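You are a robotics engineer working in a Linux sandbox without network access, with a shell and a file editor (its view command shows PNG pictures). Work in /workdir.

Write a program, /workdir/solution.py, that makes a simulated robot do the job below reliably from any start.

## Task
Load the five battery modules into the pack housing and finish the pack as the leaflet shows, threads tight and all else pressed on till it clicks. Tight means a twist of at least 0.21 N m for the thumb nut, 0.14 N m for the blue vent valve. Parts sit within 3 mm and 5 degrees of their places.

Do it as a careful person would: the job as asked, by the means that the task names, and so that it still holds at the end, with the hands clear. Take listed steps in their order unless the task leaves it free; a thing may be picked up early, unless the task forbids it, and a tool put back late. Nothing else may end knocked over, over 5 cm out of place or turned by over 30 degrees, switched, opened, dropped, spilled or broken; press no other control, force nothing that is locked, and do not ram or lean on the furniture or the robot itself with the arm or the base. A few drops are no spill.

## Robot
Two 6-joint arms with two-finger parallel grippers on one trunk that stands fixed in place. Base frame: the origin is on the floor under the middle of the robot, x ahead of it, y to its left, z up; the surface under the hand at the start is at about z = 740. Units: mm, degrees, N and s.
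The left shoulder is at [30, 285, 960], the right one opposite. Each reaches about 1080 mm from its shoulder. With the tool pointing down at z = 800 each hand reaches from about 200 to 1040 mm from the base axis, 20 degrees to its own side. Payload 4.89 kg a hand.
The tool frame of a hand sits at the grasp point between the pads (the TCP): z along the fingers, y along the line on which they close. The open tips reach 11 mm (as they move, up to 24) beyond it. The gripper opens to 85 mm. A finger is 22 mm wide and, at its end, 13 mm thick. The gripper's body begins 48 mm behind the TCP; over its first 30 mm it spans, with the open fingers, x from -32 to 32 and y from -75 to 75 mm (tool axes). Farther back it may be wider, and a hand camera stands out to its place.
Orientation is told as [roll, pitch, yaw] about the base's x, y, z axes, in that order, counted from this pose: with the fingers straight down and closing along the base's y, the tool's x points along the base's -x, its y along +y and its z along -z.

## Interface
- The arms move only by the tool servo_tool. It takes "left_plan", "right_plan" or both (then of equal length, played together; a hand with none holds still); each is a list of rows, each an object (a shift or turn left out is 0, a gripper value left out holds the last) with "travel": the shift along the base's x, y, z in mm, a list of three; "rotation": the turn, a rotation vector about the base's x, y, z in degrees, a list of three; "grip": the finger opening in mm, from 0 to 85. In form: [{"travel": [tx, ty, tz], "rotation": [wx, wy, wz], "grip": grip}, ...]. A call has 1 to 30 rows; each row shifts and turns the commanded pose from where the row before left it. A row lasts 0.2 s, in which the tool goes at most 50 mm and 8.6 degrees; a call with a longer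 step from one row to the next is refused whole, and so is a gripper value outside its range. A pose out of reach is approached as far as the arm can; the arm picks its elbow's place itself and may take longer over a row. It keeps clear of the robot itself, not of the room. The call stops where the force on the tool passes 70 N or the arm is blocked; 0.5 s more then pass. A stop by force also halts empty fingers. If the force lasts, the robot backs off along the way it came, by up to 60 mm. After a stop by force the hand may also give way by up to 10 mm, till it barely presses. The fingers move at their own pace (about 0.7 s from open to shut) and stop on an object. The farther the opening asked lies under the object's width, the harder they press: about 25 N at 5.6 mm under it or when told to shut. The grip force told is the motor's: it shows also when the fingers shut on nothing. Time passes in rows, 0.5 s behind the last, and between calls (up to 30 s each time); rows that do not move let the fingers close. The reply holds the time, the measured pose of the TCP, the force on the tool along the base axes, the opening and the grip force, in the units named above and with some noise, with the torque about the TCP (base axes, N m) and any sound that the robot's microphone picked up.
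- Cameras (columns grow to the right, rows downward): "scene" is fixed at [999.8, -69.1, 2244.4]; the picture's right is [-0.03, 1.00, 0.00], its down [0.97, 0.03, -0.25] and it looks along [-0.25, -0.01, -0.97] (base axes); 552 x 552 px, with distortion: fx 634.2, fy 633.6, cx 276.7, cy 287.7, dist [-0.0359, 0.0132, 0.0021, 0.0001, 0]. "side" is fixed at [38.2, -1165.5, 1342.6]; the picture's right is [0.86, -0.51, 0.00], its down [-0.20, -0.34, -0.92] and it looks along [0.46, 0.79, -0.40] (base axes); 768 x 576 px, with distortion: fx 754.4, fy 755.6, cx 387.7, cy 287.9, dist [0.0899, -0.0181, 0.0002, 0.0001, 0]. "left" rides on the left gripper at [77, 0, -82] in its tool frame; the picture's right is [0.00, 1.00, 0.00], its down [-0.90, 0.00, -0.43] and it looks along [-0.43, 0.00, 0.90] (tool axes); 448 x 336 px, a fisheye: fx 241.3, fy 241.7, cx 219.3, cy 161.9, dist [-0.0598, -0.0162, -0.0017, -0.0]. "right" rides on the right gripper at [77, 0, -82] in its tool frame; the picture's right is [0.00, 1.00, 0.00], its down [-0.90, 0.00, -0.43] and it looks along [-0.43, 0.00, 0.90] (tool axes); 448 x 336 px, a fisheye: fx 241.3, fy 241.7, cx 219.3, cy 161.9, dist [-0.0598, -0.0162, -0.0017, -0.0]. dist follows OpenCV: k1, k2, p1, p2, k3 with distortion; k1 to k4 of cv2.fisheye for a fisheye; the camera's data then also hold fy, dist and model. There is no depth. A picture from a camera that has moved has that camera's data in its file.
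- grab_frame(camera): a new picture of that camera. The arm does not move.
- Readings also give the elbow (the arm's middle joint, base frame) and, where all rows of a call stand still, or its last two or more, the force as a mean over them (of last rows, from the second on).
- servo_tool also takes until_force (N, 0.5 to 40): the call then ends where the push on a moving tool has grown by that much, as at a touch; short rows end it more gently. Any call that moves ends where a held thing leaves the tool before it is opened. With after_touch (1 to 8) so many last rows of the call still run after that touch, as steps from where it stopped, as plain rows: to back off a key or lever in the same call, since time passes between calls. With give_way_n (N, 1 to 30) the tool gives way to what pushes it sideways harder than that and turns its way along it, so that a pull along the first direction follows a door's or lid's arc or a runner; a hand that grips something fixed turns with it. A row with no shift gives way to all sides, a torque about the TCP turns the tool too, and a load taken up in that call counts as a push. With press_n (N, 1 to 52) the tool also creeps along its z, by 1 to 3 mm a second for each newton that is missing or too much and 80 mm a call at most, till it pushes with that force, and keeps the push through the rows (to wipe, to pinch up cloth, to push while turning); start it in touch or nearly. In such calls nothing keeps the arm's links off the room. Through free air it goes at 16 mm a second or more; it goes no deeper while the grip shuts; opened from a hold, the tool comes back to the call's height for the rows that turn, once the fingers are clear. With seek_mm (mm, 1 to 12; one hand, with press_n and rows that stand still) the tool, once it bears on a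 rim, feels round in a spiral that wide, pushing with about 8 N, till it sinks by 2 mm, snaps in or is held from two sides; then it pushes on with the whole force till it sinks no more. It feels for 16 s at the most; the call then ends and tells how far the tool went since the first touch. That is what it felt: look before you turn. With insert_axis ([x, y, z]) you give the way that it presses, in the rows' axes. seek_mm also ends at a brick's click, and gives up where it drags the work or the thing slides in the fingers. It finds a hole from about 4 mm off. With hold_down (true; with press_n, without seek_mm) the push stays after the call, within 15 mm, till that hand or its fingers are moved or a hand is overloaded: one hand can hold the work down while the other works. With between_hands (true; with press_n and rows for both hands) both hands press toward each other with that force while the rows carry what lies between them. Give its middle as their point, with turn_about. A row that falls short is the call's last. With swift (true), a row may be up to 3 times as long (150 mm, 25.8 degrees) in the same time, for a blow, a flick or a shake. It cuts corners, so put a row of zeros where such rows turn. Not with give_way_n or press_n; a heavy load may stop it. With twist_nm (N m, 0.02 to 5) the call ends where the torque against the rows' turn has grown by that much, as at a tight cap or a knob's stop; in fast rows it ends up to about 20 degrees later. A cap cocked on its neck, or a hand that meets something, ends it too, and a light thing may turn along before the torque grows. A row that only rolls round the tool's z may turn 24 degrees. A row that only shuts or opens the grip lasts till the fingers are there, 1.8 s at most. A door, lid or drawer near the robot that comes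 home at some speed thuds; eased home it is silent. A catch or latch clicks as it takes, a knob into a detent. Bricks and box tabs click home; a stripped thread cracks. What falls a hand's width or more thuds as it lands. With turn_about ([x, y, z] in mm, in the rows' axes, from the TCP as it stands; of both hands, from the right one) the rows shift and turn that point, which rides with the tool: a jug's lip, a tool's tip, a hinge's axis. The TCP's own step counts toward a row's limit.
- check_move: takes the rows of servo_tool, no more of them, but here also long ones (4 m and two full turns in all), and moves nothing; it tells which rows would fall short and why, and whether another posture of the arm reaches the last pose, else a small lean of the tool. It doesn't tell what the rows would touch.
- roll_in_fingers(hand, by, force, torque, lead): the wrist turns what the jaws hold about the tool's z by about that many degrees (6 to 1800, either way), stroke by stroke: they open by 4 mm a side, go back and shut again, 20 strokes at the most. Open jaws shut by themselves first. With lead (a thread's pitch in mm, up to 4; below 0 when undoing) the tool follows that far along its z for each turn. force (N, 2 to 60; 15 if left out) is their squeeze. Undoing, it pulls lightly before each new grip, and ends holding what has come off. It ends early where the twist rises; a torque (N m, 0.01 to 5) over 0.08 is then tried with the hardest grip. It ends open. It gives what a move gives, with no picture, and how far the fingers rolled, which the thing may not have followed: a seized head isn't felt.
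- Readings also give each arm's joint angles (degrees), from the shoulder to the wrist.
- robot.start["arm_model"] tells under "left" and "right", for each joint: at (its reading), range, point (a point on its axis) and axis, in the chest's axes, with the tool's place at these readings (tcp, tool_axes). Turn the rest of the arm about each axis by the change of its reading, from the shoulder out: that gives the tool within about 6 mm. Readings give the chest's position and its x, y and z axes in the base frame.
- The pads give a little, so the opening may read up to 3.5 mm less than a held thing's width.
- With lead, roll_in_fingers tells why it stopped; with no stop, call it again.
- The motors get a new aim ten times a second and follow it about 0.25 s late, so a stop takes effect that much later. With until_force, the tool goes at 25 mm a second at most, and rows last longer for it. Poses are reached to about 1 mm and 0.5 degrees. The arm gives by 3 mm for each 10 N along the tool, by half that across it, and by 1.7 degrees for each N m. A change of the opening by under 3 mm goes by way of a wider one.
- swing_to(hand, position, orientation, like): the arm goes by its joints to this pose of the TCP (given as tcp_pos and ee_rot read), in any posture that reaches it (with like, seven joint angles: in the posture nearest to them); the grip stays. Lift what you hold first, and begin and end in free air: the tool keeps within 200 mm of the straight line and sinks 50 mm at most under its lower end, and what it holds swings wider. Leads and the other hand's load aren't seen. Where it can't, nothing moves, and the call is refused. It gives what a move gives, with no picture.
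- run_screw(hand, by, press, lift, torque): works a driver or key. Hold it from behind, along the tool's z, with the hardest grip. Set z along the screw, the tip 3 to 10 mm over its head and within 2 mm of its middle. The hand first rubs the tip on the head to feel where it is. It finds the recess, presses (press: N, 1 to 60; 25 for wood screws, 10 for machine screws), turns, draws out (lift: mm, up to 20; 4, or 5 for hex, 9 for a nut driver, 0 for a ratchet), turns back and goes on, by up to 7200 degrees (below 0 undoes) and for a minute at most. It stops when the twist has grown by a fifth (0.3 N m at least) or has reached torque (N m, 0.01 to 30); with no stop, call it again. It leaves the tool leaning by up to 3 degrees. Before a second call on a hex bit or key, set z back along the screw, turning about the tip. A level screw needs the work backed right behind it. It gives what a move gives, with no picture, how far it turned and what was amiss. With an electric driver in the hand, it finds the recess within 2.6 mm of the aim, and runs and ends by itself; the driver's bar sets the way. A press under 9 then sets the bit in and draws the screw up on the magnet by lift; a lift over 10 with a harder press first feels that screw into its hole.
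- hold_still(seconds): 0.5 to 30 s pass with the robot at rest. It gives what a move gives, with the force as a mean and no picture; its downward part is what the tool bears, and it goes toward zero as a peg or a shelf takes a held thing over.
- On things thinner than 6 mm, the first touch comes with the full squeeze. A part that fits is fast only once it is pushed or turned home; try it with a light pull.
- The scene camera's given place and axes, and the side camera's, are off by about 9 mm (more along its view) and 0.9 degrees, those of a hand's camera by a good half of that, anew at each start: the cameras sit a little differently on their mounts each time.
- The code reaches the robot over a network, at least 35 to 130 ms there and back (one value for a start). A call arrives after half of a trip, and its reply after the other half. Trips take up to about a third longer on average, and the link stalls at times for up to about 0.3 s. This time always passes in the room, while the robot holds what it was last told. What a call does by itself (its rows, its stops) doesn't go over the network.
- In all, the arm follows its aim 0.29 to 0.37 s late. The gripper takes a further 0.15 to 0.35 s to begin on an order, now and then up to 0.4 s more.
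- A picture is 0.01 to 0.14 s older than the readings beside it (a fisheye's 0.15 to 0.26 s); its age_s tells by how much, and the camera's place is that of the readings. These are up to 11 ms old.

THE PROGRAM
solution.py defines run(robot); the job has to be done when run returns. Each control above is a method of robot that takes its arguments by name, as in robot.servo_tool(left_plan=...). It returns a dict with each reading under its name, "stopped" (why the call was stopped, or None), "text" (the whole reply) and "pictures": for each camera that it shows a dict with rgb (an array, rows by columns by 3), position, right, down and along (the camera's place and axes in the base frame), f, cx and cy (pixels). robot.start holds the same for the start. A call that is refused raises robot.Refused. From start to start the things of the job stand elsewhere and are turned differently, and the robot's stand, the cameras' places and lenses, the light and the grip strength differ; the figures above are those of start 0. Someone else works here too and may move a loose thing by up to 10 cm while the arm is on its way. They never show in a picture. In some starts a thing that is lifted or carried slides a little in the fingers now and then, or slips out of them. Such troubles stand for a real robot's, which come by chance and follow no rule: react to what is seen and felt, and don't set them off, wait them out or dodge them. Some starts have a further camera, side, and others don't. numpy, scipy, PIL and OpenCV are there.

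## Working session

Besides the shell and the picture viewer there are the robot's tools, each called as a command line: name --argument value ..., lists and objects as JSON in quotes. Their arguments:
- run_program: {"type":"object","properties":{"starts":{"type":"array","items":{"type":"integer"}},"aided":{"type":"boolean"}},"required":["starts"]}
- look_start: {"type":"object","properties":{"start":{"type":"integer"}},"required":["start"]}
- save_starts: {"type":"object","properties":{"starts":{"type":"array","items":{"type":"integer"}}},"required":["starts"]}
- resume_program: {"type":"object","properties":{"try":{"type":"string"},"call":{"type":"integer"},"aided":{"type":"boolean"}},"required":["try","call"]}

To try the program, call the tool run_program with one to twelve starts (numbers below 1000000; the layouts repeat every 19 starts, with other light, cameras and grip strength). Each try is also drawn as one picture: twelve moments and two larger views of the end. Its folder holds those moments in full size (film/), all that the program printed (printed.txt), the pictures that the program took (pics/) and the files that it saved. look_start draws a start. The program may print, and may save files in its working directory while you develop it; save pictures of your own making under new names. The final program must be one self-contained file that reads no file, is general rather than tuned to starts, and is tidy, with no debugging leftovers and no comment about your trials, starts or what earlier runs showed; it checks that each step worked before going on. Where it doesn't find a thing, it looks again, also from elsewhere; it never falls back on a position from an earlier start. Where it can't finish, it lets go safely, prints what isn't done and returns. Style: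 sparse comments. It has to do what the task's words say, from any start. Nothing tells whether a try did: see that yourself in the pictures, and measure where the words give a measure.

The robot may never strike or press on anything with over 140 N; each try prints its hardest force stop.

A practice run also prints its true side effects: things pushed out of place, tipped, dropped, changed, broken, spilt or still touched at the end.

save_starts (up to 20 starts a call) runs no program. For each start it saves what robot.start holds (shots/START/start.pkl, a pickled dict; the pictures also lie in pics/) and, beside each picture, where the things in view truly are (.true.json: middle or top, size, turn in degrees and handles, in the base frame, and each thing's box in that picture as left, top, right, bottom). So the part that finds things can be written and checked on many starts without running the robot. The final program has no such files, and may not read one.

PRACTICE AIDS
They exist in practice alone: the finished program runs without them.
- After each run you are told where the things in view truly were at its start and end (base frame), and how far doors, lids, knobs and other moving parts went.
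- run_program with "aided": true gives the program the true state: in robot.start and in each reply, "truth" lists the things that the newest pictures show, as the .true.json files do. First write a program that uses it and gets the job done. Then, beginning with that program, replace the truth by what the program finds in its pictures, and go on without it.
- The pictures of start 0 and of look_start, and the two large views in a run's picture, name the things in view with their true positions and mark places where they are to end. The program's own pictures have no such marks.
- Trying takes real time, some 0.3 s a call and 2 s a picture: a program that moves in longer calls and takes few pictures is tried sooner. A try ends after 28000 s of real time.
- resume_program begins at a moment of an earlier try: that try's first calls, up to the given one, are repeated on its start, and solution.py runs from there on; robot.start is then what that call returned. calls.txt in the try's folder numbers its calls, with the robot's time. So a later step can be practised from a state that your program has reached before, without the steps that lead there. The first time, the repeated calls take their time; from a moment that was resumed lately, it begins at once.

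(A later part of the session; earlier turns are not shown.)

```bash
cd /workdir; sed -n 1,380p src/p4_job.py
```

```text
# ---------------------------------------------------------------- the bench

Grasp = namedtuple('Grasp', 'cost arm part hand room direct')
SPARE = 9            # opening beyond a part's width
HEADROOM = 100       # over the table, on the way
WIND = 158           # the wrist turns this far to either side
GIRTH = 70           # round the middle line of wrist and forearm
PLAY = .4            # left under a part that has been run down its thread
RELAY = 30           # cost of setting a part down to grip it anew
TURNING = 60         # cost of turning it upright first

# Places to look from: x, y from the middle toward the hand's own side, height over the table, and pitch.
HOUSING_VIEWS = ((580, 20, 440, 0), (680, 160, 440, 0), (460, 160, 440, 0))
LEAFLET_VIEWS = ((720, 20, 480, -15), (750, 200, 520, -20), (620, 100, 520, -15))
OVERVIEWS = ((720, 30, 340, -8), (760, 340, 340, -8), (500, 340, 340, 0))
CLOSE_VIEWS = [(x, y, 210, 0) for x, y in ((520, 330), (520, 560), (780, 540), (780, 330), (760, 110), (450, 110))]


@cache
def holds(kind):
    """Ways to hold a part, least effort first: whether the work can go on so, and the hand's pose in its frame."""
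    found = [(effort, True, hold) for effort, hold in turning_holds(kind)]
    for shift, side, high, pitch, roll, yaw in product(
            kind.shifts, (0, 1.5, -1.5, 3, -3), (False, True), (0, 15, -15, 25, -25, 35, -35, 45, -45),
            (0, 8, -8, 16, -16) if kind.period else (0,), range(0, 360, 180 if kind.period else 15)):
        plain = not (high or pitch or roll or kind.roll or kind is MODULE and abs(shift) > 25)
        if (side or high) and (pitch or roll) or high and kind.roll or kind is BAR and not plain:
            continue
        effort = (abs(shift) / 8 * (1 + 3 * (kind.upright is MODULE)) + side ** 2 + 8 * high + abs(pitch) / 3
                  + abs(roll) * 1.2 + RELAY * (not plain))
        found.append((effort, plain, hold_at(kind, shift, side, high, roll, pitch, yaw)))
    return sorted(found, key=first)


def hold_at(kind, shift=0, side=0, high=False, roll=0, pitch=0, yaw=0):
    hold = frame(shift, side * bool(kind.period), kind.top + 1 if high else kind.tips + 6, roll, pitch, yaw)
    hold = hold @ frame(0, side * (not kind.period), tip_reach(kind.width) - 6)
    return frame(z=max(0, 2 - lowest_point(hold, kind.width + SPARE))) @ hold


def end_hold(kind, end):
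    """A hold on one end of a long part that leaves the other end to the other hand."""
    return hold_at(kind, end * max(kind.shifts), pitch=-12, yaw=90 + 90 * end)


@cache
def turning_holds(kind):
    """Effort and hold for turning a tipped part: a short one between the pads, a long one from hand to hand."""
    if not kind.roll:
        return []
    if kind.long:
        return [(0, end_hold(kind, end)) for end in (-1, 1)]
    found, middle, change = [], apply(kind.lie, [0, 0, kind.upright.top / 2]), kind.righted[1]
    for yaw, pitch in product((0, 180) if kind.period else (0,), range(-44, 73, 4)):
        hold = frame(*middle, 0, pitch, yaw) @ frame(z=tip_reach(kind.width) - 10)
        for table in (np.eye(4), change) * 3:
            lowest = min(lowest_point(inv(table) @ hold, kind.width + spare) for spare in (0, SPARE))
            hold = frame(*max(0, 1.5 - lowest) * table[:3, 2]) @ hold
        aside, _, depth = apply(inv(hold), middle) + [0, 0, tip_reach(kind.width)]
        if abs(aside) < 7 and depth > 2:
            effort = max(tilt(hold), tilt(inv(change) @ hold)) / 3 - 10 - depth / 2
            found += [(effort, frame(yaw=spin) @ hold) for spin in range(0, 1 if kind.period else 360, 15)]
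    found.sort(key=first)
    return [(effort, hold) for effort, hold in found if effort < found[0][0] + 3.5]


def centred(kind, pose):
    """A part's pose in the hand's frame once the pads have shut on it."""
    x, _, z, _, _, yaw = numbers(pose)
    axis = pose[:3, 2]
    lean = frame(x, 0, z, pitch=np.degrees(np.arctan2(axis[0], axis[2])))
    return lean @ frame(yaw=180 * round(yaw / 180) * bool(kind.period))


def way_up(hand):
    """The way that leads up between the pads' planes, per mm of height."""
    closing = hand[:3, 1]
    return np.r_[(UP[:3] - closing[2] * closing) / (1 - closing[2] ** 2), 0, 0, 0]


@dataclass
class Load:
    """A part in the fingers: its pose in the hand's frame, as it is and as the camera showed it."""
    kind: Kind
    pose: np.ndarray
    origin: np.ndarray
    width: float
    seen: Fit = None


class Bench:
    """What is known of the table, and how the hands move over it."""

    def __init__(self, robot):
        self.robot = robot
        self.arms = [Arm(robot, name) for name in SIDES]
        self.todo, self.slack, self.fixed, self.loose = list(JOB), [NUT, VALVE], [], []
        self.upset, self.blanks, self.misses = set(), [], np.zeros((0, 4, 4))
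        self.table, self.middle, self.housing, self.leaflet, self.stand = TABLE, 0, None, None, None
        self.leaflet_points, self.tabletop, self.spots = np.full((1, 3), 1e4), None, None

    def park(self, arm):
        home = frame(290, 540 * arm.side, self.table + 320)
        if norm(arm.aim[:3] - home[:3, 3]) > 10:
            self.travel(arm, home)

    def clear_hands(self):
        for arm in self.arms:
            self.park(arm)

    def can_look(self, arm, hand):
        return arm.reaches(hand) and self.room(arm, hand, 85, self.leaflet_points) > 15

    def views_from(self, places):
        """Yields a picture from each place, first with the hand that is already out."""
        for arm, (x, y, height, pitch) in product(sorted(self.arms, key=lambda arm: -arm.aim[0]), places):
            hand = frame(x, self.middle + y * arm.side, self.table + height, pitch=pitch)
            if self.can_look(arm, hand):
                self.visit(arm, hand, 85)
                yield arm.look()

    def locate(self, kind, find, places):
        """The pose from the first view that leaves no doubt, else from the best one."""
        score, pose = 0, None
        for view in self.views_from(places):
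            score, pose = max((score, pose), find(view, self.table), key=first)
            log('LOCATE', kind.name, score, pose is not None and numbers(pose))
            if score > .7:
                break
        if score < .35:
            raise Trouble(f"the {kind.name} wasn't found")
        return pose

    def locate_leaflet(self):
        self.leaflet = Part(LEAFLET, self.locate(LEAFLET, find_leaflet, LEAFLET_VIEWS))
        self.leaflet_points = apply(self.leaflet.pose, np.mgrid[0:302:21j, -214:214:30j, 4:5].reshape(3, -1).T)

    def locate_housing(self):
        """Measures the housing from many sides, which also calibrates the cameras."""
        for attempt in range(3):
            guess, views = self.locate(HOUSING, find_housing, HOUSING_VIEWS[attempt:]), []
            for arm in sorted(self.arms, key=lambda arm: -arm.aim[0]):
                for y, distance, roll, pitch, yaw in ((60, 250, 0, 0, 70), (0, 230, 0, 25, 0), (40, 250, 0, -15, 0),
                                                      (0, 240, -22, 10, 0), (-40, 220, 0, 0, -10),
                                                      (0, 230, 0, 0, -100), (60, 240, 0, 0, -170)):
                    hand = arm.facing(apply(guess, [24, y * arm.side, 30]), distance,
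                                      roll * arm.side, pitch, yaw * arm.side)
                    if self.can_look(arm, hand):
                        self.visit(arm, hand, 85)
                        views.append(arm.look())
            housing, corrections, qualities = calibrate(views, guess)
            log('CAL', numbers(housing), np.array(qualities))
            good = Counter(view.camera for view, quality in zip(views, qualities) if quality > .6)
            if all(good[arm.name] >= 4 for arm in self.arms):
                for arm in self.arms:
                    arm.correction = corrections[arm.name]
                self.housing, self.middle, self.table = housing, housing[1, 3], housing[2, 3]
                self.fixed.append(Part(HOUSING_SOLID, housing))
                return
        raise Trouble("the housing wasn't measured")

    def get_bearings(self):
        self.locate_leaflet()
        self.locate_housing()
        self.locate_leaflet()
        views = list(self.views_from(OVERVIEWS))
        self.tabletop = np.max([Plan(view, self.table).tabletop for view in views], 0)
        self.spots = np.argwhere(cv2.erode(self.tabletop, disc_kernel(40))[::10, ::10]) * 10 * Plan.CELL + Plan.CORNER
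        for view in views:
            self.refresh(view)
        self.search(BAR)
        bar = max((part for part in self.loose if part.kind is BAR), key=lambda part: part.trust)
        self.stand = Part(STAND, frame(*bar.xy, self.table, yaw=heading(bar.pose)))

    def refresh(self, view):
        """Brings the list of loose parts up to date with a picture and returns those measured in it."""
        plan = Plan(view, self.table)
        plan.tabletop |= self.tabletop
        for part in [self.leaflet, *self.fixed]:
            plan.cover(part)
        kept, shown = [], []
        for part in self.loose:
            open_, bare = plan.shares(part)
            if (part.kind.upright not in self.upset and open_ > (.75 if part.kind is BAR else .6)
                    and view.visible(part.points).mean() > .9):
                shown.append(part)
            elif bare < max(.3, .5 * open_):
                kept.append(part)
        for part in kept:
            plan.cover(part)
        wanted = Counter(step.kind for step in self.todo)
        for kind in self.upset & (wanted - Counter(part.kind.upright for part in kept)).keys():
            for part in plan.strays(kind, shown):
                if all(norm(part.xy - blank) > 15 for blank in self.blanks):
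                    kept.append(part)
                    plan.cover(part)
        found = plan.find_parts([kind for kind in wanted if kind not in self.upset])
        for part in shown:
            if np.subtract(*plan.shares(part)) > .4:
                kept.append(Part(part.kind, part.pose, .9 * part.trust))
        self.loose = kept + found
        return found

    def inspect(self, part):
        """Looks at a part from all sides and notes how it rests, or that it isn't there."""
        def viewpoints(arm):
            azimuth, hands = arm.posture(frame(*part.xy, self.table))[1], {}
            for back, turn in product((0, 25, 50, 80), range(-150, 151, 60)):
                hand = self.aloft(frame(*part.xy - [back, 0], self.table, yaw=azimuth + turn))
                if self.can_look(arm, hand):
                    hands.setdefault(turn, (back, hand))
            merit = sum(200 - back for back, _ in hands.values()) - norm(arm.aim[:2] - part.xy) / 50
            return merit, arm, [hands[turn][1] for turn in sorted(hands, reverse=bool(arm.turn > 0))]

        _, arm, hands = max(map(viewpoints, self.arms), key=first)
        views = []
        for hand in hands:
            self.visit(arm, hand, 85)
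            views.append(arm.look())
            arm.trim()
        self.loose.remove(part)
        others = [self.leaflet, *self.fixed, *(other for other in self.loose if other.trust != STRAY)]
        seen = identify(views, part, others, self.table) if views else None
        log('INSPECT', part.kind.name, part.trust, part.xy, len(views), seen and (seen.kind.roll, round(seen.trust, 2), numbers(seen.pose).round(1).tolist()))
        if seen:
            self.loose.append(seen)
        else:
            self.blanks.append(part.xy)
        return seen

    def search(self, kind):
        """Looks for a part from high up, then from close by."""
        views = chain(self.views_from(OVERVIEWS), self.views_from(CLOSE_VIEWS))
        while not any(part.kind.upright is kind and part.trust > .3 for part in self.loose):
            view = next(views, None)
            if not view:
                self.blanks = []
                raise Trouble(f"no {kind.name} was found")
            self.refresh(view)

    def obstacles(self, but=None):
        return np.vstack([self.leaflet_points] + [part.points for part in self.fixed + self.loose if part is not but])

    def room(self, arm, hand, opening, points):
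        links, near = arm.posture(hand)[3], points[cdist(points, hand[None, :3, 3])[:, 0] < 330]
        gap = min(cdist(points, links).min(), links[:, 2].min() - self.table)
        return min(gap - GIRTH, clearance(hand, opening, near))

    def aloft(self, hand, load=None):
        """The pose over hand at which all that it carries passes over everything."""
        wrist = apply(hand, [0, 0, WRIST])[2] - WRIST_OFFSET * norm(hand[:2, 2]) - GIRTH
        lowest = min(lowest_point(hand, 0), wrist)
        if load:
            lowest = min(lowest, apply(hand @ load.pose, load.kind.points)[:, 2].min())
        return frame(z=max(0, self.table + HEADROOM - lowest)) @ hand

    def travel(self, arm, hand, grip=None):
        """Goes up, over to the place above hand, and round the leaflet where that is in the way."""
        leaflet = cKDTree(self.leaflet_points)

        def room(at):
            pose = frame(*at)
            gap = self.room(arm, pose, 85, self.leaflet_points)
            if arm.held:
                gap = min(gap, leaflet.query(apply(pose @ arm.held.pose, arm.held.kind.points[::3]))[0].min())
            return gap if arm.posture(pose)[0] < 813 else -99

        def back(at):
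            return np.r_[min(at[0] - 60, self.leaflet_points[:, 0].min() - 170), at[1:]]

        start = np.r_[self.aloft(frame(*arm.aim), arm.held)[:3, 3], arm.aim[3:]]
        end = arm.unwound(self.aloft(hand, arm.held))
        least = min(20, room(start) - 2, room(end) - 2)
        for way in ([start, end], [start, back(start), end], [start, back(end), end],
                    [start, back(start), back(end), end]):
            if all(room(at) > least for a, b in zip(way, way[1:]) for at in np.linspace(a, b, 25)):
                break
        else:
            raise Trouble('there is no clear way')
        if start[2] > arm.aim[2] + 1:
            arm.go(start, pace=25 if arm.held else 45)
        for at in way[1:]:
            arm.go(at, grip=grip)

    def visit(self, arm, hand, grip=None):
        for other in self.arms:
            if other is not arm:
                self.park(other)
        self.travel(arm, hand, grip)

    def seat(self, step):
        return self.housing @ frame(step.x, step.y, step.z, yaw=step.yaw)

    def placing(self, arm, step, load):
        """The best pose of the hand with the load in its seat, or None."""
        seat, options = self.seat(step), []
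        points = self.obstacles()
        points = points[norm(points[:, :2] - seat[:2, 3], axis=1) < 200]
        for yaw in np.arange(0, 360, step.kind.period or 30):
            hand = seat @ frame(yaw=yaw) @ inv(load.pose)
            if arm.reaches(hand) and arm.reaches(self.aloft(hand, load)):
                room = clearance(frame(z=step.release) @ hand, step.kind.width + 6, points)
                turn = abs(arm.unwound(hand)[5] - arm.aim[5]) if arm.held else 0
                swing = abs(wrap(heading(seat) + yaw - heading(load.origin)))
                if room > (.5 if arm.held else 2) and (step.kind is not BAR or swing < 90):
                    options.append((2 * max(0, 8 - room) + turn / 90, hand))
        return min(options, key=first)[1] if options else None

    def room_for(self, arm, part, hold, points):
        """The gap that the hand keeps on its way down to a hold; below 0 if it can't get there."""
        hand = part.pose @ hold
        if not (arm.reaches(hand) and arm.reaches(self.aloft(hand, Load(part.kind, inv(hold), None, 0)))):
            return -1
        near = points[norm(points[:, :2] - part.xy, axis=1) < 150]
        sweep = [near - rise * way_up(hand)[:3] for rise in (15, 30) if tilt(hold) > 1]
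        return self.room(arm, hand, part.kind.width + SPARE, np.vstack([points, *sweep]))

    def best_grasp(self, step):
        """The cheapest grasp on any part of the step's kind."""
        self.search(step.kind)
        best, direct = None, {}
        for part in sorted(self.loose, key=lambda part: norm(part.xy - self.arms[0].aim[:2])):
            kind = part.kind
            if kind.upright is not step.kind or part.trust <= .3:
                continue
            points = self.obstacles(but=part)
            handicap = 60 * max(0, .55 - part.trust) + TURNING * bool(kind.roll)
            for (effort, plain, hold), arm in product(holds(kind), self.arms):
                if best and effort + handicap > best.cost:
                    break
                room = self.room_for(arm, part, hold, points)
                if room < .7:
                    continue
                hand, load = part.pose @ hold, Load(kind, centred(kind, inv(hold)), part.pose, kind.width)
                key = arm, kind, *numbers(load.pose).round()
                if plain and key not in direct:
                    direct[key] = bool(kind.roll) or self.placing(arm, step, load) is not None
                way = arm.unwound(hand) - arm.aim
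                there = norm(way[:2]) < 12 and norm(way[3:]) < 8
                missed = sum(norm(off[:3, 3]) < 5 and norm(off[:3, :3]) < .3 for off in self.misses - hand)
                cost = (effort + handicap + 60 / (1 + min(room, 12)) + RELAY * (plain and not direct[key])
                        + 6 * (not there) + norm(way[:2]) / 200 + abs(way[5]) / 90 + 20 * missed)
                if not best or cost < best.cost:
                    best = Grasp(cost, arm, part, hand, room, plain and direct[key])
        if not best:
            self.loose = [part for part in self.loose if part.kind.upright is not step.kind]
            raise Trouble(f'there is no way to grip the {step.kind.name}')
        return best

    def free_spot(self, arm):
        """The pose of the hand that sets its load down where a hand can take it straight on, else where it was."""
        load, seat, points = arm.held, self.seat(self.todo[0]), self.obstacles()
        placers = [other for other in self.arms if other.reaches(frame(*seat[:2, 3], self.table + 150))]
        flat = cKDTree(points[:, :2])
        spots = self.spots[flat.query(self.spots)[0] > load.kind.width / 2 + 25]
        local = apply(inv(self.housing), np.c_[spots, np.zeros(len(spots))])
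        spots = spots[(abs(local[:, 0] - 24) > 112) | (abs(local[:, 1]) > 225)]
        behind = apply(inv(self.leaflet.pose), np.c_[spots, np.full(len(spots), self.table)])
        spots = spots[(behind[:, 2] > 0) | (abs(behind[:, 1]) > 260)]

        def handy(part):
            if part.kind.roll:
                return any(self.room_for(arm, part, hold, points) > 8 for _, hold in turning_holds(part.kind)[:24])
            return any(other.reaches(frame(*part.xy, self.table + 170)) for other in placers)

        spots = sorted(spots, key=lambda xy: norm(xy - arm.aim[:2]) + norm(xy - seat[:2, 3]))
        for spot in spots if load.kind is not BAR else ():
            for yaw in sorted(range(0, 360, 30), key=lambda yaw: abs(wrap(yaw))):
                part = Part(load.kind, frame(*spot, self.table, yaw=arm.aim[5] - heading(inv(load.pose)) + yaw))
                hand = part.pose @ inv(load.pose)
                if (arm.reaches(hand) and arm.reaches(self.aloft(hand, load))
                        and flat.query(part.points[:, :2])[0].min() > 25
                        and self.room(arm, hand, load.width + SPARE, points) > 8 and handy(part)):
                    return hand
        return load.origin @ inv(load.pose)

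    def meeting(self, giver, hold):
        """Poses of the giving and the taking hand in the air, hold being the taker's in the load's frame."""
```

```bash
cd /workdir; sed -n 380,730p src/p4_job.py; cat src/dev_tail.py
```

```text
        """Poses of the giving and the taking hand in the air, hold being the taker's in the load's frame."""
        load, taker = giver.held, next(arm for arm in self.arms if arm is not giver)
        lean = numbers(inv(load.kind.righted[1]))[3] / 2
        options = []
        for x, y, yaw in product((480, 560, 640), (-200, -100, 0, 100, 200), range(0, 360, 15)):
            part = frame(x, y, self.table + 190, lean, 0, yaw)
            hands = {giver: part @ inv(load.pose), taker: part @ hold}
            if all(arm.reaches(at) and self.room(arm, at, 85, self.leaflet_points) > 30
                   for arm, hand in hands.items() for at in (hand, hand @ frame(z=70))):
                apart = sum((arm.side * arm.posture(hand)[3][:3, 1]).min() for arm, hand in hands.items())
                options.append((apart - norm(part[:2, 3] - giver.aim[:2]) / 10, hands[giver], hands[taker]))
        if not options:
            raise Trouble('the hands find no place to meet')
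        return taker, *max(options, key=first)[1:]


# ---------------------------------------------------------------- the work

class Assembler(Bench):

    def see_load(self, arm, guess):
        """The load's pose in the hand's frame as its camera shows it."""
        view = arm.look()
        found = fit([view], arm.held.kind, view.hand @ guess, (3, .5, 1.5, .3, 3, .3), (8, 5, 3, 2, 2), view.hand)
        pose = inv(view.hand) @ found.pose
        points = arm.held.kind.points[view.visible(apply(found.pose, arm.held.kind.points))]
        moved = norm(view.project(apply(found.pose, points)) - view.project(apply(view.hand @ guess, points)), axis=1)
        return found._replace(pose=pose), moved.mean() if len(moved) else np.inf

    def viewpoint(self, grasp, manner):
        """Where to look at a part from: 0 as it will be gripped, 1 with the hand upright, 2 from straight above."""
        arm, part, yaw = grasp.arm, grasp.part, heading(grasp.hand)
        if part.kind is BAR:
            return arm.facing(part.pose[:3, 3], 250, 0, 0, wrap(heading(part.pose) + 90, 180))
        for turn in (0, 180, 45, -45, 90, -90) if manner else ():
            hand = frame(*part.xy, self.table + 124, yaw=yaw + turn) @ frame(77 * (manner - 1))
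            if self.can_look(arm, hand):
                return hand
        return self.aloft(grasp.hand)

    def approach(self, step):
        """Brings a hand over a part and returns the grasp that its last look confirms."""
        grasp, manner = self.best_grasp(step), 0
        for _ in range(7):
            arm, planned = grasp.arm, self.viewpoint(grasp, manner)
            self.visit(arm, planned, 85)
            found = self.refresh(arm.look())
            arm.trim()
            grasp = self.best_grasp(step)
            change = arm.unwound(self.viewpoint(grasp, manner)) - arm.unwound(planned)
            if grasp.arm is arm and norm(change[:2]) < 25 and norm(change[3:]) < 20:
                if grasp.part in found:
                    return grasp
                grasp.part.trust *= .85
                grasp, manner = self.best_grasp(step), (manner + 2) % 3
        raise Trouble(f"the {step.kind.name} wasn't seen from close by")

    def examine(self, step):
        """Returns a grasp on a part that may have tipped, once it has been seen from all sides."""
        part = seen = None
        for _ in range(12):
            self.search(step.kind)
            strays = [part for part in self.loose if part.kind is step.kind and part.trust == STRAY]
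            grasp = None if strays else self.best_grasp(step)
            if grasp and grasp.part is seen and norm(seen.xy - part.xy) < 15 + seen.kind.length / 8:
                return grasp
            part = grasp.part if grasp else strays[0]
            seen = self.inspect(part)
        raise Trouble(f"the {step.kind.name} wasn't made out")

    def pick(self, step):
        """Takes up a part; returns the arm and whether the work can go on in this hold."""
        _, arm, part, hand, room, direct = self.examine(step) if step.kind in self.upset else self.approach(step)
        kind, goal = part.kind, arm.unwound(hand)
        self.visit(arm, hand)
        arm.grip(kind.width + SPARE)
        if room < 5 or tilt(hand) > 1:
            arm.line_up(goal + 45 * way_up(hand))
        if arm.go(goal, pace=5, rest=1, until_force=5):
            self.misses = np.r_[self.misses, [hand]]
            arm.sync()
            arm.go(arm.aim + 30 * way_up(hand))
            raise Trouble(f'the fingers met something over the {kind.name}')
        arm.grip(kind.width - 12)
        arm.rest(2)
        load = arm.held = Load(kind, centred(kind, inv(arm.pose) @ part.pose), part.pose, kind.width)
        load.seen, moved = self.see_load(arm, load.pose)
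        log('GRIP', kind.name, kind.roll, direct, numbers(load.pose), 'seen', numbers(inv(load.pose) @ load.seen.pose), load.seen.quality, moved)
        if not arm.grips(kind.width) or direct and (moved > 6 or load.seen.quality < (.1 if kind.roll else .3)):
            arm.held = None
            arm.grip(max(arm.opening, kind.width) + SPARE)
            raise Trouble(f"the {kind.name} wasn't where it had been seen")
        self.loose.remove(part)
        return arm, direct

    def check_load(self, arm):
        """Looks at the load, against another background if need be."""
        load = arm.held
        for rise, least in ((0, .5), (35, .4), (35, .25)):
            arm.go_level(arm.aim[2] + rise)
            seen, moved = self.see_load(arm, load.seen.pose)
            log('LOAD', load.kind.name, numbers(inv(load.seen.pose) @ seen.pose), seen.quality, load.seen.quality, moved)
            if not arm.grips(load.width):
                raise Trouble(f'the {load.kind.name} slipped out')
            if moved < 2.5 and seen.quality > least * load.seen.quality:
                return
        raise Trouble(f'the {load.kind.name} slid in the fingers')

    def let_go(self, arm, spare=6):
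        arm.go_level(arm.measured[2])
        arm.grip(arm.opening + spare)
        arm.held = None

    def set_down(self, arm):
        """Sets the load down by feel, elsewhere if it meets something on the way."""
        load, force = arm.held, 6 if arm.held.kind.upright in (MODULE, BAR) else 4
        for tries_left in (2, 1, 0):
            hand = self.free_spot(arm)
            self.visit(arm, hand)
            goal = arm.unwound(hand)
            if not arm.go(goal + 14 * UP, pace=5, rest=1, until_force=force):
                arm.go(goal - 8 * UP, pace=2.5, until_force=force)
                break
            if tries_left:
                self.spots = self.spots[norm(self.spots - (hand @ load.pose)[:2, 3], axis=1) > 70]
        self.let_go(arm, SPARE + 4)
        self.loose.append(Part(load.kind, hand @ load.pose, .6))

    def turn_over(self, arm):
        """Makes a tipped load ready to be set down one turn nearer to upright; returns the arm that has it then."""
        load = arm.held
        kind, change = load.kind.righted
        if not kind.long:
            arm.held = Load(kind, load.pose @ change, load.origin @ change, load.width)
            return arm
        hold = end_hold(kind, -np.sign(inv(load.pose)[0, 3]))
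        taker, giving, taking = self.meeting(arm, change @ hold)
        self.visit(arm, giving)
        self.travel(taker, taking @ frame(z=70), kind.width + 22)
        taking = arm.pose @ load.pose @ change @ hold
        for distance in (60, 50):
            taker.go(taker.unwound(taking @ frame(z=distance)), rest=2)
            taker.trim()
        met = taker.go(taker.unwound(taking), pace=5, rest=1, until_force=6)
        if not met:
            taker.grip(kind.width - 12)
        leaver = arm if not met and taker.grips(kind.width) else taker
        if leaver is arm:
            arm.held, taker.held = None, Load(kind, inv(hold), load.origin, kind.width)
        leaver.grip(kind.width + 22)
        leaver.sync()
        leaver.go(leaver.unwound(leaver.pose @ frame(z=70)), pace=15)
        self.park(leaver)
        if leaver is taker:
            raise Trouble(f"the {kind.name} didn't pass from hand to hand")
        return taker

    def enter(self, arm, step, goal):
        """Feels the part into its seat. Where it catches, the sideways force tells the way; else it tries about."""
        over, along = goal + (step.entry - step.z) * UP, frame(*goal)[:2, 0]
        free, offset, depth = arm.line_up(over + 3 * UP), np.zeros(6), 5.5 if step.kind is MODULE else 3.5
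        for blind in (0, -1.2, 1.2, -2.2, 2.2, 0, -3.2, 3.2, 0, 0):
            arm.go(over + offset - depth * UP, pace=1.5, rest=4)
            change = arm.wrench - free
            log('PROBE', step.kind.name, offset[:2], arm.measured - over, change)
            if change[2] < step.drag and norm(change[3:5]) < .06 * step.drag and self.lower(arm, step, goal):
                return
            sideways = norm(change[:2])
            offset[:2] = offset[:2] + .7 * change[:2] / sideways if sideways > 1.5 else blind * along
            arm.go_level(over[2] + 3)
            arm.go(over + offset + 2.5 * UP, rest=1)
        raise Trouble(f"the {step.kind.name} doesn't go into its seat")

    def lower(self, arm, step, goal):
        """Tells whether the part goes in far enough to be let go."""
        level = goal[2] + step.release
        for _ in range(3):
            arm.go_level(level - (.5 if step.release else 2.5), pace=2.5, rest=2, until_force=2 * step.drag + 3)
            log('LOWER', step.kind.name, arm.measured[2] - level)
            if arm.measured[2] < level + 2.5:
                return True
        return not step.release and arm.measured[2] < level + 6

    def press(self, arm, step, height=0):
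        """Presses on the part's top with the shut fingers; returns how far it stands over its place."""
        top = np.r_[apply(self.seat(step), [0, 0, step.kind.top + tip_reach(0)]), 0, 0, arm.aim[5]]
        arm.go_level(top[2] + 22, pace=15)
        arm.grip(0)
        arm.go(top + (10 + height) * UP, pace=10)
        for force in (step.press,) if step.twist else (step.press, 1.8 * step.press):
            arm.go(top - (3 + force / 2.2) * UP, pace=2.5, rest=2, until_force=force)
            height = arm.measured[2] - top[2]
            log('PRESS', step.kind.name, height, arm.wrench[2])
            if height < 1.3 and (arm.clicked or step.kind in (MODULE, BAR)):
                break
        arm.go_level(top[2] + 22, pace=15)
        return height

    def straddle(self, arm, step, height):
        """Lowers the open fingers round a threaded part that stands so far over its place."""
        goal = apply(self.seat(step), [0, 0, height + step.kind.tips + tip_reach(step.kind.width)])
        arm.grip(step.kind.width + 8)
        if arm.go(np.r_[goal, 0, 0, arm.aim[5]], pace=5, until_force=6):
            raise Trouble(f'the fingers met something by the {step.kind.name}')

    def wind_back(self, arm, step):
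        arm.grip(step.kind.width + 8)
        arm.go(np.r_[self.seat(step)[:2, 3], arm.aim[2], 0, 0, arm.aim[5]])
        arm.twirl(WIND - arm.turn, rest=1)
        arm.grip(step.kind.width - 12)
        if not arm.grips(step.kind.width):
            raise Trouble(f'the {step.kind.name} left its thread')

    def run_down(self, arm, step):
        """Turns a part down its thread till it is about to bear; returns how far it stands over its place."""
        height = step.release
        for _ in range(3):
            self.straddle(arm, step, height)
            angle = (height - PLAY) / THREAD_PITCH * 360
            while angle > 10:
                self.wind_back(arm, step)
                stroke = min(angle, 2 * WIND)
                angle = 0 if arm.twirl(-stroke, THREAD_PITCH * stroke / 360, twist_nm=.12) else angle - stroke
            self.let_go(arm)
            height = self.press(arm, step, height)
            if height < PLAY + .8 or height > step.release + 2:
                break
        return height

    def tighten(self, step):
        """Turns on in small steps till the twist at the wrist is well over what is asked, or the pads slip there."""
        above = self.seat(step) @ frame(z=60)
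        arm = min(self.arms, key=lambda arm: (not arm.reaches(self.aloft(above)),
                                              norm(arm.aim[:2] - above[:2, 3])))
        if norm(arm.aim[:2] - above[:2, 3]) > 10:
            self.visit(arm, above)
        self.straddle(arm, step, 0)
        self.wind_back(arm, step)
        twists = []
        for _ in range(140):
            if arm.turn < 20 - WIND:
                self.wind_back(arm, step)
            if not twists or len(twists) > 1 and max(twists[-2:]) < .05 and max(twists) < .9 * step.twist:
                twists = []
                if not arm.twirl(-WIND - arm.turn, twist_nm=.09):
                    continue
            arm.twirl(-3.5)
            twists.append(arm.wrench[5])
            firm = len(twists) > 1 and min(twists[-2:]) > 1.33 * step.twist or twists[-1] > 2 * step.twist
            slipping = len(twists) > 14 and max(twists[-12:]) < max(twists[:-12]) + .02
            if firm or slipping and sorted(twists)[-2] > 1.1 * step.twist:
                break
        else:
            raise Trouble(f"the {step.kind.name} doesn't get tight")
        log('TIGHT', step.kind.name, np.array(twists))
        arm.sync()
        self.let_go(arm)
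        if abs(self.press(arm, step)) > 1.8:
            raise Trouble(f"the {step.kind.name} is tight before its seat")

    def fetch(self, step):
        """Takes a part upright and in a hold that suits its seat; returns the arm and its pose at the seat."""
        for _ in range(8):
            arm, direct = self.pick(step)
            if direct and arm.held.kind.roll:
                arm = self.turn_over(arm)
            elif direct and (hand := self.placing(arm, step, arm.held)) is not None:
                return arm, hand
            self.set_down(arm)
        raise Trouble(f"the {step.kind.name} can't be brought to its seat")

    def install(self, step):
        arm, hand = self.fetch(step)
        goal = arm.unwound(hand)
        self.visit(arm, hand)
        self.check_load(arm)
        arm.clicked = False
        self.enter(arm, step, goal)
        load, held_at = arm.held, arm.measured
        self.let_go(arm)
        height = self.run_down(arm, step) if step.twist else self.press(arm, step)
        # A part that is on its thread can't be taken off again; tightening draws it home.
        most = max(1.8, step.twist and step.release - 2)
        if height > most:
            arm.grip(step.kind.width + SPARE)
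            arm.go(held_at + 22 * UP)
            arm.go(held_at, pace=4, until_force=5)
            arm.grip(step.kind.width - 12)
            arm.held = load
        if not -1.8 < height <= most:
            raise Trouble(f"the {step.kind.name} doesn't sit in its place")
        if step.kind is BAR:
            self.housing = frame(z=height) @ self.housing

    def recover(self):
        """Empties the hands safely."""
        for arm in self.arms:
            if arm.held:
                arm.rest(2)
                if arm.grips(arm.held.width):
                    self.set_down(arm)
                else:
                    log('DROP', arm.held.kind.name, numbers(arm.pose @ arm.held.pose))
                    self.upset.add(arm.held.kind.upright)
                    arm.held, self.blanks = None, []
                    self.travel(arm, arm.pose, 85)
                    arm.look()
                    for view in self.views_from(OVERVIEWS):
                        self.refresh(view)
            elif arm.opening > 3 and arm.read('grasp_force') > 5:
                self.let_go(arm)

    def insist(self, action, step):
        for _ in range(9):
            try:
                self.recover()
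                return action(step)
            except Trouble as trouble:
                print(f'Trying again: {trouble}.')
                log('TROUBLE', trouble)
                self.upset.add(step.kind)
        raise Trouble(f'the {step.kind.name} failed too often')

    def work(self):
        self.get_bearings()
        for kind, steps in groupby(JOB, lambda step: step.kind):
            steps = list(steps)
            for step in steps:
                self.insist(self.install, step)
                self.fixed.append(Part(kind, self.seat(step)))
                self.todo.remove(step)
            if kind is BAR:
                self.fixed.append(self.stand)
            # One nut tightened alone would lever the bar's other end up, so all are run down first.
            if steps[0].twist:
                for step in steps[::-1] + steps[1:]:
                    self.insist(self.tighten, step)
                self.slack.remove(kind)


def run(robot):
    assembler = Assembler(robot)
    for action in (assembler.work, assembler.recover, assembler.clear_hands):
        try:
            action()
        except (Trouble, robot.Refused) as trouble:
            print(f'Giving up: {trouble}.')
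    left = [f'fit {count} x {name}' for name, count in Counter(step.kind.name for step in assembler.todo).items()]
    left += [f'tighten each {kind.name}' for kind in assembler.slack]
    print('Not done: ' + ', '.join(left) + '.' if left else 'The pack is done.')


import pickle, time, traceback
LOG = open('log.txt', 'w')
def log(*a):
    print(*[np.round(x, 2).tolist() if isinstance(x, (np.ndarray, float, np.floating)) else x for x in a], file=LOG, flush=True)
class Recorder:
    def __init__(s, robot):
        s.r, s.start, s.Refused, s.n, s.last, s.calls = robot, robot.start, robot.Refused, 0, robot.start, 0
    def __getattr__(s, name):
        def call(**k):
            o = getattr(s.r, name)(**k); s.calls += 1
            if name == 'grab_frame':
                p = dict(o['pictures'][k['camera']]); p['camera'] = k['camera']; p['truth'] = o.get('truth')
                p['rgb'] = cv2.imencode('.png', np.asarray(p['rgb']))[1]
                p.update({key: v for key, v in s.last.items() if key.startswith(('left_', 'right_'))})
                pickle.dump(p, open(f'v{s.n:03d}.pkl', 'wb')); log(f'   #{s.calls} view {s.n}', k['camera']); s.n += 1
                return o
            s.last = o; h = 'left' if 'left_plan' in k or k.get('hand') == 'left' else 'right'
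            ex = [l[:110] for l in o['text'].split('\n') if not l.startswith(('t:', 'left_', 'right_', 'chest', 'left joints', 'right joints', 'stops so far'))]
            f = lambda key: ' '.join(str(x) for x in o[f'{h}_{key}'])
            log(f'   #{s.calls} {o["t"]}', h[0], len(k.get(h + '_plan', [])), f('tcp_pos'), 'R', f('ee_rot'), 'F', f('force'), 'M', f('moment'), 'g', o[h + '_grip_width'], o[h + '_grasp_force'], ' | '.join(ex))
            return o
        return call
_run = run
def run(robot):
    t = time.time()
    try: _run(Recorder(robot))
    except Exception: print(traceback.format_exc()[-1500:])
    print('real', round(time.time() - t), 'cpu', round(time.process_time()))
```

```bash
cd /workdir; cat dev/rec.py; cat dev/mk.sh; cat dev/x4.py; cat dev/t40.py; ls dev; ls runs | tail -30
```

```text
import sys,json,time,pickle,glob,os
exec(''.join(open(f).read() for f in sorted(glob.glob('/workdir/src/p[0-9]*.py'))))
np.set_printoptions(precision=2,suppress=True,linewidth=190,legacy='1.25')
NAMES={'small battery module':MODULE,'black clamp bar':BAR,'thumb nut':NUT,'orange busbar link':LINK,'red pole cover':RED_COVER,'black pole cover':BLACK_COVER,'yellow coolant cap':COOLANT_CAP}
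PAL={'table':(120,90,60),'red':(0,0,255),'orange':(0,140,255),'yellow':(0,255,255),'green':(0,180,0),'blue':(255,0,0),'dark':(0,0,0),'white':(255,255,255)}
def labelimg(v):
    m=v.colours(); im=np.zeros(v.rgb.shape,np.uint8)
    for k,c in PAL.items(): im[m[k]]=c
    im[v.usable==0]=(90,0,90); return im
def show(v): return np.clip(v.rgb[...,::-1]*[1.15,1,.85],0,255).astype(np.uint8)
def overlay(v,parts,s=1,im=None):
    im=cv2.resize(show(v) if im is None else im,None,fx=s,fy=s,interpolation=cv2.INTER_CUBIC)
    for k,T in parts:
        e=k.edges(apply(inv(T),v.eye))
        if not len(e): continue
        for u in v.project(apply(T,e[:,:3])): cv2.circle(im,tuple((((u+.5)*s-.5)*16).astype(int)),8,(0,255,0),-1,16,4)
    return im
def tile(ims,n):
    ims=list(ims); ims=[cv2.resize(i,ims[0].shape[1::-1]) for i in ims]
    while len(ims)%n: ims.append(np.zeros_like(ims[0]))
    return np.vstack([np.hstack(ims[i:i+n]) for i in range(0,len(ims),n)])
def save(ims,n,name='a'): cv2.imwrite(f'/workdir/pics/{name}.png',tile(ims,n))
def folder(run,start): return f'/workdir/runs/{run:03d}_start{start}'
def load(d,n,cor=None):
    p=pickle.load(open(f'{d}/v{n:03d}.pkl','rb')); p['rgb']=cv2.imdecode(p['rgb'],1); c=p['camera']
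    C=(cor or {}).get(c,np.eye(4))
    v=View(c,p,C,frame(*p[c+'_tcp_pos'],*p[c+'_ee_rot']),p[c+'_grip_width'])
    v.p=p; return v
def loadall(d,cor=None): return [load(d,n,cor) for n in range(len(glob.glob(d+'/v*.pkl')))]
def zoom(v,kind,T,r=55,s=3.4,span=3,centre=None):
    u=v.project(apply(T,[[0,0,kind.top/2] if centre is None else centre]))[0]; M=np.array([[s,0,(r-u[0])*s],[0,s,(r-u[1])*s]])
    im=cv2.warpAffine(show(v),M,(int(2*r*s),)*2,flags=cv2.INTER_CUBIC)
    e=kind.edges(apply(inv(T),v.eye)); E=np.c_[apply(T,e[:,:3]),e[:,3:6]@T[:3,:3].T,e[:,6:9]@T[:3,:3].T,e[:,9:]]; E=E[v.visible(E[:,:3])]
    if len(E):
        px,n,seen=v.measure(E,span)
        for q in v.project(E[:,:3]): cv2.circle(im,tuple(((M@[*q,1])*16).astype(int)),16,(255,0,255),-1,16,4)
        for q in px[seen]: cv2.circle(im,tuple(((M@[*q,1])*16).astype(int)),16,(0,255,0),-1,16,4)
    return im
def log(*a): pass
KIT={s.kind:sum(t.kind is s.kind for t in JOB) for s in JOB}
class Fake:
    def __init__(s,n): s.start=pickle.load(open(f'/workdir/shots/{n%19}/start.pkl','rb'))
def setup(run,st):
    d=folder(run,st)
    if not os.path.exists(d+'/cal.pkl'):
        L=open(d+'/log.txt').read().split('\n'); a=max(i for i,l in enumerate(L) if l.startswith('LOCATE housing')); b=max(i for i,l in enumerate(L) if l.startswith('CAL'))
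        V=[load(d,int(l.split()[2])) for l in L[a:b] if ' view ' in l]
        pickle.dump(calibrate(V,frame(*eval(L[a][L[a].index('['):])))[:2],open(d+'/cal.pkl','wb'))
    H,cor=pickle.load(open(d+'/cal.pkl','rb')); return d,H,cor
def truths(st):
    T={}
    for f in glob.glob(f'/workdir/shots/{st%19}/pics/*.true.json'):
        j=json.load(open(f))
        for t in (j if isinstance(j,list) else j['things']): T[t['name'],tuple(t['centre'])]=t
    return list(T.values())
#!/bin/sh
cd /workdir; (cat src/p[0-9]*.py; echo "$2"; cat dev/$1; cat src/dev_tail.py) > solution.py; python -m pyflakes solution.py 2>/dev/null | grep -v redefin; wc -l solution.py


class Test(Assembler):
    def truth(self, kind):
        o = self.robot.r.grab_frame(camera='scene'); self.robot.calls += 1
        return [(t['centre'], t['yaw'], t['tilt']) for t in o.get('truth') or [] if kind.name in t['name']]
    def toss(self, step, rng):
        arm, _ = self.pick(step)
        spots = self.spots[(self.spots[:, 0] < 760) & (self.spots[:, 1] * arm.side > 250) & (abs(self.spots[:, 1]) < 520) & (self.spots[:, 0] > 540)]
        gap = cKDTree(self.obstacles()[:, :2]).query(spots)[0]; xy = spots[np.argmax(gap)]
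        for _ in range(50):
            hand = frame(*xy, self.table + 60, rng.choice([-1, 1]) * rng.uniform(*TOSS), rng.uniform(-25, 25), rng.uniform(-90, 90) + 20 * arm.side)
            if arm.reaches(self.aloft(hand, arm.held)): break
        self.visit(arm, hand)
        low = apply(arm.pose @ arm.held.pose, arm.held.kind.points)[:, 2].min()
        goal = arm.aim - (low - self.table - DROP) * UP
        if self.room(arm, frame(*goal), 85, self.obstacles()) > 10 and lowest_point(frame(*goal), 40) > self.table + 5: arm.go(goal, pace=20)
        arm.grip(85); arm.rest(8)
        self.recover()
        log('TOSSED', step.kind.name, xy, self.truth(step.kind))
def run(robot):
    global TURNING
    t = Test(robot); t.get_bearings(); rng = np.random.default_rng(int(t.housing[0, 3] + t.housing[1, 3] * 7) % 1000)
    def right(step):
        arm, _ = t.fetch(step); t.set_down(arm)
    for kind in KINDS:
        step = next(s for s in JOB if s.kind is kind)
        t.todo.sort(key=lambda s: s is not step)
        try:
            TURNING = 200; t.recover(); t.toss(step, rng); TURNING = -100
            t.examine(step)
            if any(p.kind.roll for p in t.loose if p.kind.upright is kind):
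                t.insist(right, step)
                t.clear_hands(); log('RESULT', kind.name, t.truth(kind))
                print(kind.name, 'righted')
        except Trouble as e:
            print(kind.name, 'FAILED', e)
        t.upset.discard(kind)
    t.recover(); t.clear_hands()
from rec import *
ims=[]
for run,st,ns in ((32,81,(28,29,32)),(31,69,(48,51,60))):
    d,H,cor=setup(run,st)
    for n in ns:
        v=load(d,n,cor); ims+= [show(v),labelimg(v)]
save(ims,4)
base0.py
base1.py
base2.py
cal1.py
cam.py
dims.py
dims2.py
drops.py
e1.py
e2.py
e3.py
ed.py
ends.py
geo.py
lint.py
mk.sh
par_cam.pkl
par_tcp.pkl
rec.py
t1.py
t10.py
t11.py
t12.py
t13.py
t14.py
t15.py
t16.py
t17.py
t18.py
t19.py
t2.py
t20.py
t21.py
t21b.py
t22.py
t3.py
t30.py
t31.py
t32.py
t33.py
t34.py
t35.py
t36.py
t37.py
t38.py
t39.py
t4.py
t40.py
t5.py
t6.py
t6s.py
t7.py
t8.py
t9.py
x1.py
x2.py
x3.py
x4.py
x5.py
030_start52
030_start53
030_start54
030_start55
030_start56
030_start62
031_start58
031_start59
031_start60
031_start61
031_start63
031_start64
031_start65
031_start66
031_start67
031_start68
031_start69
031_start73
032_start70
032_start71
032_start72
032_start74
032_start75
032_start81
032_start83
032_start85
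032_start88
032_start89
032_start90
032_start95
```

```bash
cd /workdir; cp -r src src_v032; cat runs/032_start88/printed.txt | head -30; grep -n -E "^(INSPECT|TROUBLE|DROP|GRIP|LOAD|CAL|LOCATE)" runs/032_start88/log.txt | head -70 | cut -c1-200
```

```text
Trying again: the module wasn't where it had been seen.
Trying again: the module slid in the fingers.
Trying again: stopped in row 1 (right hand): the held thing left the tool; the commanded pose is now the measured one.
Trying again: stopped in row 1 (right hand): the held thing left the tool; the commanded pose is now the measured one.
Trying again: the link wasn't where it had been seen.
Trying again: the link wasn't made out.
Trying again: the link wasn't made out.
Trying again: the link wasn't made out.
Trying again: the link wasn't made out.
Trying again: the link wasn't made out.
Trying again: the link wasn't made out.
Trying again: the link wasn't made out.
Trying again: the link wasn't made out.
Trying again: the link wasn't made out.
Giving up: the link failed too often.
Not done: fit 1 x link, fit 1 x red pole cover, fit 1 x black pole cover, fit 2 x coolant cap, fit 1 x vent valve, fit 1 x controller, fit 1 x service plug, tighten each vent valve.
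real 6285 cpu 1082
5:LOCATE leaflet 0.84 [952.43, 107.05, 740.0, -0.0, -60.0, -0.34]
9:LOCATE housing 0.96 [628.83, 61.77, 740.0, 0.0, 0.0, 0.0]
53:CAL [635.06, 70.07, 740.24, 0.0, 0.0, 0.03] [0.95, 0.98, 0.91, 0.97, 0.9, 0.98, 0.97, 0.96, 0.98, 0.91, 0.93, 0.94, 1.0, 0.98]
57:LOCATE leaflet 0.91 [962.69, 114.66, 740.24, 0.0, -60.0, -0.92]
90:GRIP module 0 True [-1.14, 0.0, -45.56, 0.0, -0.1, 180.0] seen [-0.0, -0.0, 0.0, 0.0, 0.0, 0.0] 0 0.0
92:TROUBLE the module wasn't where it had been seen
112:INSPECT module 0.66 [764.1, 414.98] 6 (0, np.float64(0.87), [752.7, 503.6, 740.2, 0.0, 0.0, -87.6])
132:INSPECT module 0.84 [564.62, -269.14] 6 (0, np.float64(0.88), [563.5, -269.0, 740.2, 0.0, 0.0, -84.9])
140:GRIP module 0 True [-0.68, 0.0, -44.36, 0.0, 0.0, 0.0] seen [0.76, 0.12, -1.46, 0.01, 0.32, -0.03] 0.92 1.11
147:LOAD module [0.05, 0.02, -0.06, -0.03, 0.3, 0.12] 0.82 0.92 0.59
183:INSPECT module 0.83 [714.88, -307.16] 6 (0, np.float64(0.9), [714.0, -307.0, 740.2, 0.0, 0.0, -75.6])
191:GRIP module 0 True [-0.56, 0.0, -44.76, 0.0, 0.3, 0.0] seen [0.65, 0.09, -1.53, -0.03, 0.53, 0.09] 1.0 1.2
197:LOAD module [0.1, 0.03, -0.02, -0.04, 0.05, 0.06] 0.82 1.0 0.27
234:INSPECT module 0.71 [576.48, 406.89] 6 (0, np.float64(0.86), [577.2, 406.9, 740.2, 0.0, 0.0, -87.8])
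242:GRIP module 0 True [-0.02, 0.0, -44.86, 0.0, -0.1, -180.0] seen [-0.3, -0.38, -0.75, 0.02, 0.33, -0.02] 0.85 1.24
248:LOAD module [0.09, -0.17, -0.77, 0.01, -0.32, 0.08] 0.63 0.85 0.56
284:INSPECT module 0.4 [668.9, 441.88] 6 (0, np.float64(0.88), [670.5, 440.3, 740.2, 0.0, 0.0, -103.0])
292:GRIP module 0 True [0.79, 0.0, -44.96, 0.0, -0.1, 0.0] seen [0.07, 0.38, -1.28, -0.04, 0.53, -0.02] 0.9 1.33
298:LOAD module [0.21, 0.02, 0.04, -0.03, -0.19, 0.03] 0.61 0.9 0.19
334:INSPECT module 0.87 [752.69, 503.62] 6 (0, np.float64(0.86), [752.9, 503.5, 740.2, 0.0, 0.0, -87.6])
342:GRIP module 0 True [-0.39, 0.0, -44.96, 0.0, -0.1, -180.0] seen [-0.36, -0.28, -1.73, 0.03, 0.1, 0.06] 0.84 1.31
348:LOAD module [-1.22, 0.06, -1.37, 0.03, 2.25, 0.09] 0.52 0.84 2.99
352:LOAD module [-2.46, -0.13, -1.19, 0.03, 3.57, 0.06] 1.0 0.84 3.54
356:LOAD module [-0.69, -0.08, -0.91, 0.06, 1.84, -0.06] 0.52 0.84 2.81
357:TROUBLE the module slid in the fingers
383:INSPECT module 0.6 [630.0, 360.0] 6 (0, np.float64(0.84), [629.8, 359.8, 740.2, 0.0, 0.0, -179.7])
391:GRIP module 0 True [-0.27, 0.0, -44.86, 0.0, -0.2, -180.0] seen [-0.29, -0.28, -0.63, 0.04, 0.37, 0.02] 0.85 1.02
397:LOAD module [-1.1, 0.1, -0.16, 0.04, 1.22, 0.0] 0.6 0.85 0.87
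425:GRIP clamp bar 0 True [-0.29, 0.0, -27.86, 0.0, -0.1, 0.0] seen [0.02, 0.46, -0.42, -0.01, 0.06, -0.11] 0.47 1.28
431:LOAD clamp bar [0.02, 0.02, -0.34, 0.0, -0.21, 0.04] 0.47 0.47 0.29
459:GRIP thumb nut 0 True [-0.71, 0.0, -30.46, 0.0, 0.2, 0.0] seen [-0.72, 0.28, 0.38, 0.0, 1.43, -0.0] 0.82 0.76
465:LOAD thumb nut [-0.52, 0.14, 0.33, -0.0, 1.17, -0.0] 0.94 0.82 0.44
535:GRIP thumb nut 0 False [-2.55, 0.0, -30.88, 0.0, 15.2, 0.0] seen [0.39, 0.34, 0.14, -0.01, 0.05, 0.0] 0.88 0.98
553:GRIP thumb nut 0 True [0.45, 0.0, -31.06, 0.0, 0.0, 0.0] seen [-0.38, 0.29, 0.46, -0.0, 0.92, 0.0] 0.85 0.61
559:LOAD thumb nut [-0.22, 0.06, -0.1, 0.0, 1.32, -0.0] 0.91 0.85 0.37
721:GRIP link 0 True [0.91, 0.0, -32.77, 0.0, 0.3, 0.0] seen [-0.15, 0.01, 0.17, 0.0, 0.13, 0.0] 0.92 0.07
727:LOAD link [0.25, -0.0, -0.67, 0.04, -0.33, 0.02] 0.82 0.92 0.32
754:GRIP link 0 True [-0.57, 0.0, -31.96, 0.0, -0.1, 0.0] seen [-0.3, 0.1, 0.04, 0.02, 0.99, -0.04] 0.95 0.57
760:LOAD link [-0.02, -0.12, -0.22, -0.03, 0.15, 0.06] 0.68 0.95 0.35
787:GRIP link 0 True [19.45, 0.0, -32.33, 0.0, 0.2, 0.0] seen [-0.11, 0.16, 0.49, -0.0, 0.98, -0.05] 0.56 1.04
790:TROUBLE stopped in row 1 (right hand): the held thing left the tool; the commanded pose is now the measured one
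792:DROP link [660.06, -191.28, 838.54, 0.0, 0.0, 155.8]
834:INSPECT link 0.35 [685.69, -207.26] 6 (0, np.float64(0.95), [681.7, -204.4, 740.2, 0.0, 0.0, -30.1])
843:GRIP link 0 True [-0.31, 0.0, -32.96, 0.0, 0.0, -180.0] seen [0.29, 0.01, 0.34, -0.01, -0.73, 0.01] 0.95 0.3
846:TROUBLE stopped in row 1 (right hand): the held thing left the tool; the commanded pose is now the measured one
848:DROP link [682.64, -202.81, 839.64, -0.1, 0.0, -30.3]
890:INSPECT link 0.35 [634.89, -266.55] 6 (90, np.float64(0.78), [637.1, -267.3, 740.2, 0.0, 0.0, -15.5])
891:INSPECT link 0.81 [1022.28, -190.39] 0 None
910:INSPECT link 0.78 [637.11, -267.25] 6 (90, np.float64(0.78), [636.9, -267.3, 740.2, 0.0, 0.0, -15.5])
922:GRIP link 90 True [29.76, 0.0, -39.38, 0.0, 12.1, 0.0] seen [0.59, -0.35, -0.13, 0.02, 0.08, 0.02] 0.09 0.8
924:TROUBLE the link wasn't where it had been seen
944:INSPECT link 0.78 [636.87, -267.32] 6 (90, np.float64(0.79), [637.2, -267.7, 740.2, 0.0, 0.0, -15.5])
956:GRIP link 90 True [30.33, 0.0, -39.7, 0.0, 11.8, 0.0] seen [0.34, -0.2, -0.35, 0.0, -0.19, 0.02] 0.16 0.41
991:INSPECT link 0.6 [610.0, -200.0] 6 (0, np.float64(0.92), [611.0, -200.8, 740.2, 0.0, 0.0, 8.9])
999:GRIP link 0 True [-33.59, 0.0, -31.42, 0.0, 0.1, -180.0] seen [0.16, -0.32, 0.3, 0.0, -0.5, 0.11] 0.92 0.71
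1005:LOAD link [-0.3, -0.01, -1.01, -0.01, 1.53, 0.08] 0.85 0.92 0.59
1053:INSPECT link 0.35 [990.16, -158.41] 6 (0, np.float64(0.96), [1022.5, -190.7, 740.2, 0.0, 0.0, 126.8])
1054:INSPECT link 0.96 [1022.49, -190.75] 0 None
1076:INSPECT link 0.35 [988.45, -158.33] 6 (0, np.float64(0.96), [1022.4, -190.8, 740.2, 0.0, 0.0, 126.7])
1077:INSPECT link 0.96 [1022.39, -190.75] 0 None
1099:INSPECT link 0.35 [987.57, -157.51] 6 (0, np.float64(0.94), [1022.4, -190.6, 740.2, 0.0, 0.0, 126.8])
1100:INSPECT link 0.94 [1022.39, -190.63] 0 None
1122:INSPECT link 0.35 [989.19, -158.31] 6 (0, np.float64(0.96), [1022.5, -190.8, 740.2, 0.0, 0.0, 126.9])
1123:INSPECT link 0.96 [1022.55, -190.78] 0 None
1145:INSPECT link 0.35 [989.44, -156.64] 6 (0, np.float64(0.94), [1022.4, -190.8, 740.2, 0.0, 0.0, 126.8])
1146:INSPECT link 0.94 [1022.42, -190.82] 0 None
1168:INSPECT link 0.35 [987.65, -157.65] 6 (0, np.float64(0.99), [1022.5, -190.7, 740.2, 0.0, 0.0, 126.7])
1169:INSPECT link 0.99 [1022.5, -190.74] 0 None
1170:TROUBLE the link wasn't made out
1192:INSPECT link 0.35 [988.66, -158.6] 6 (0, np.float64(0.97), [1022.4, -190.7, 740.2, 0.0, 0.0, 126.8])
```

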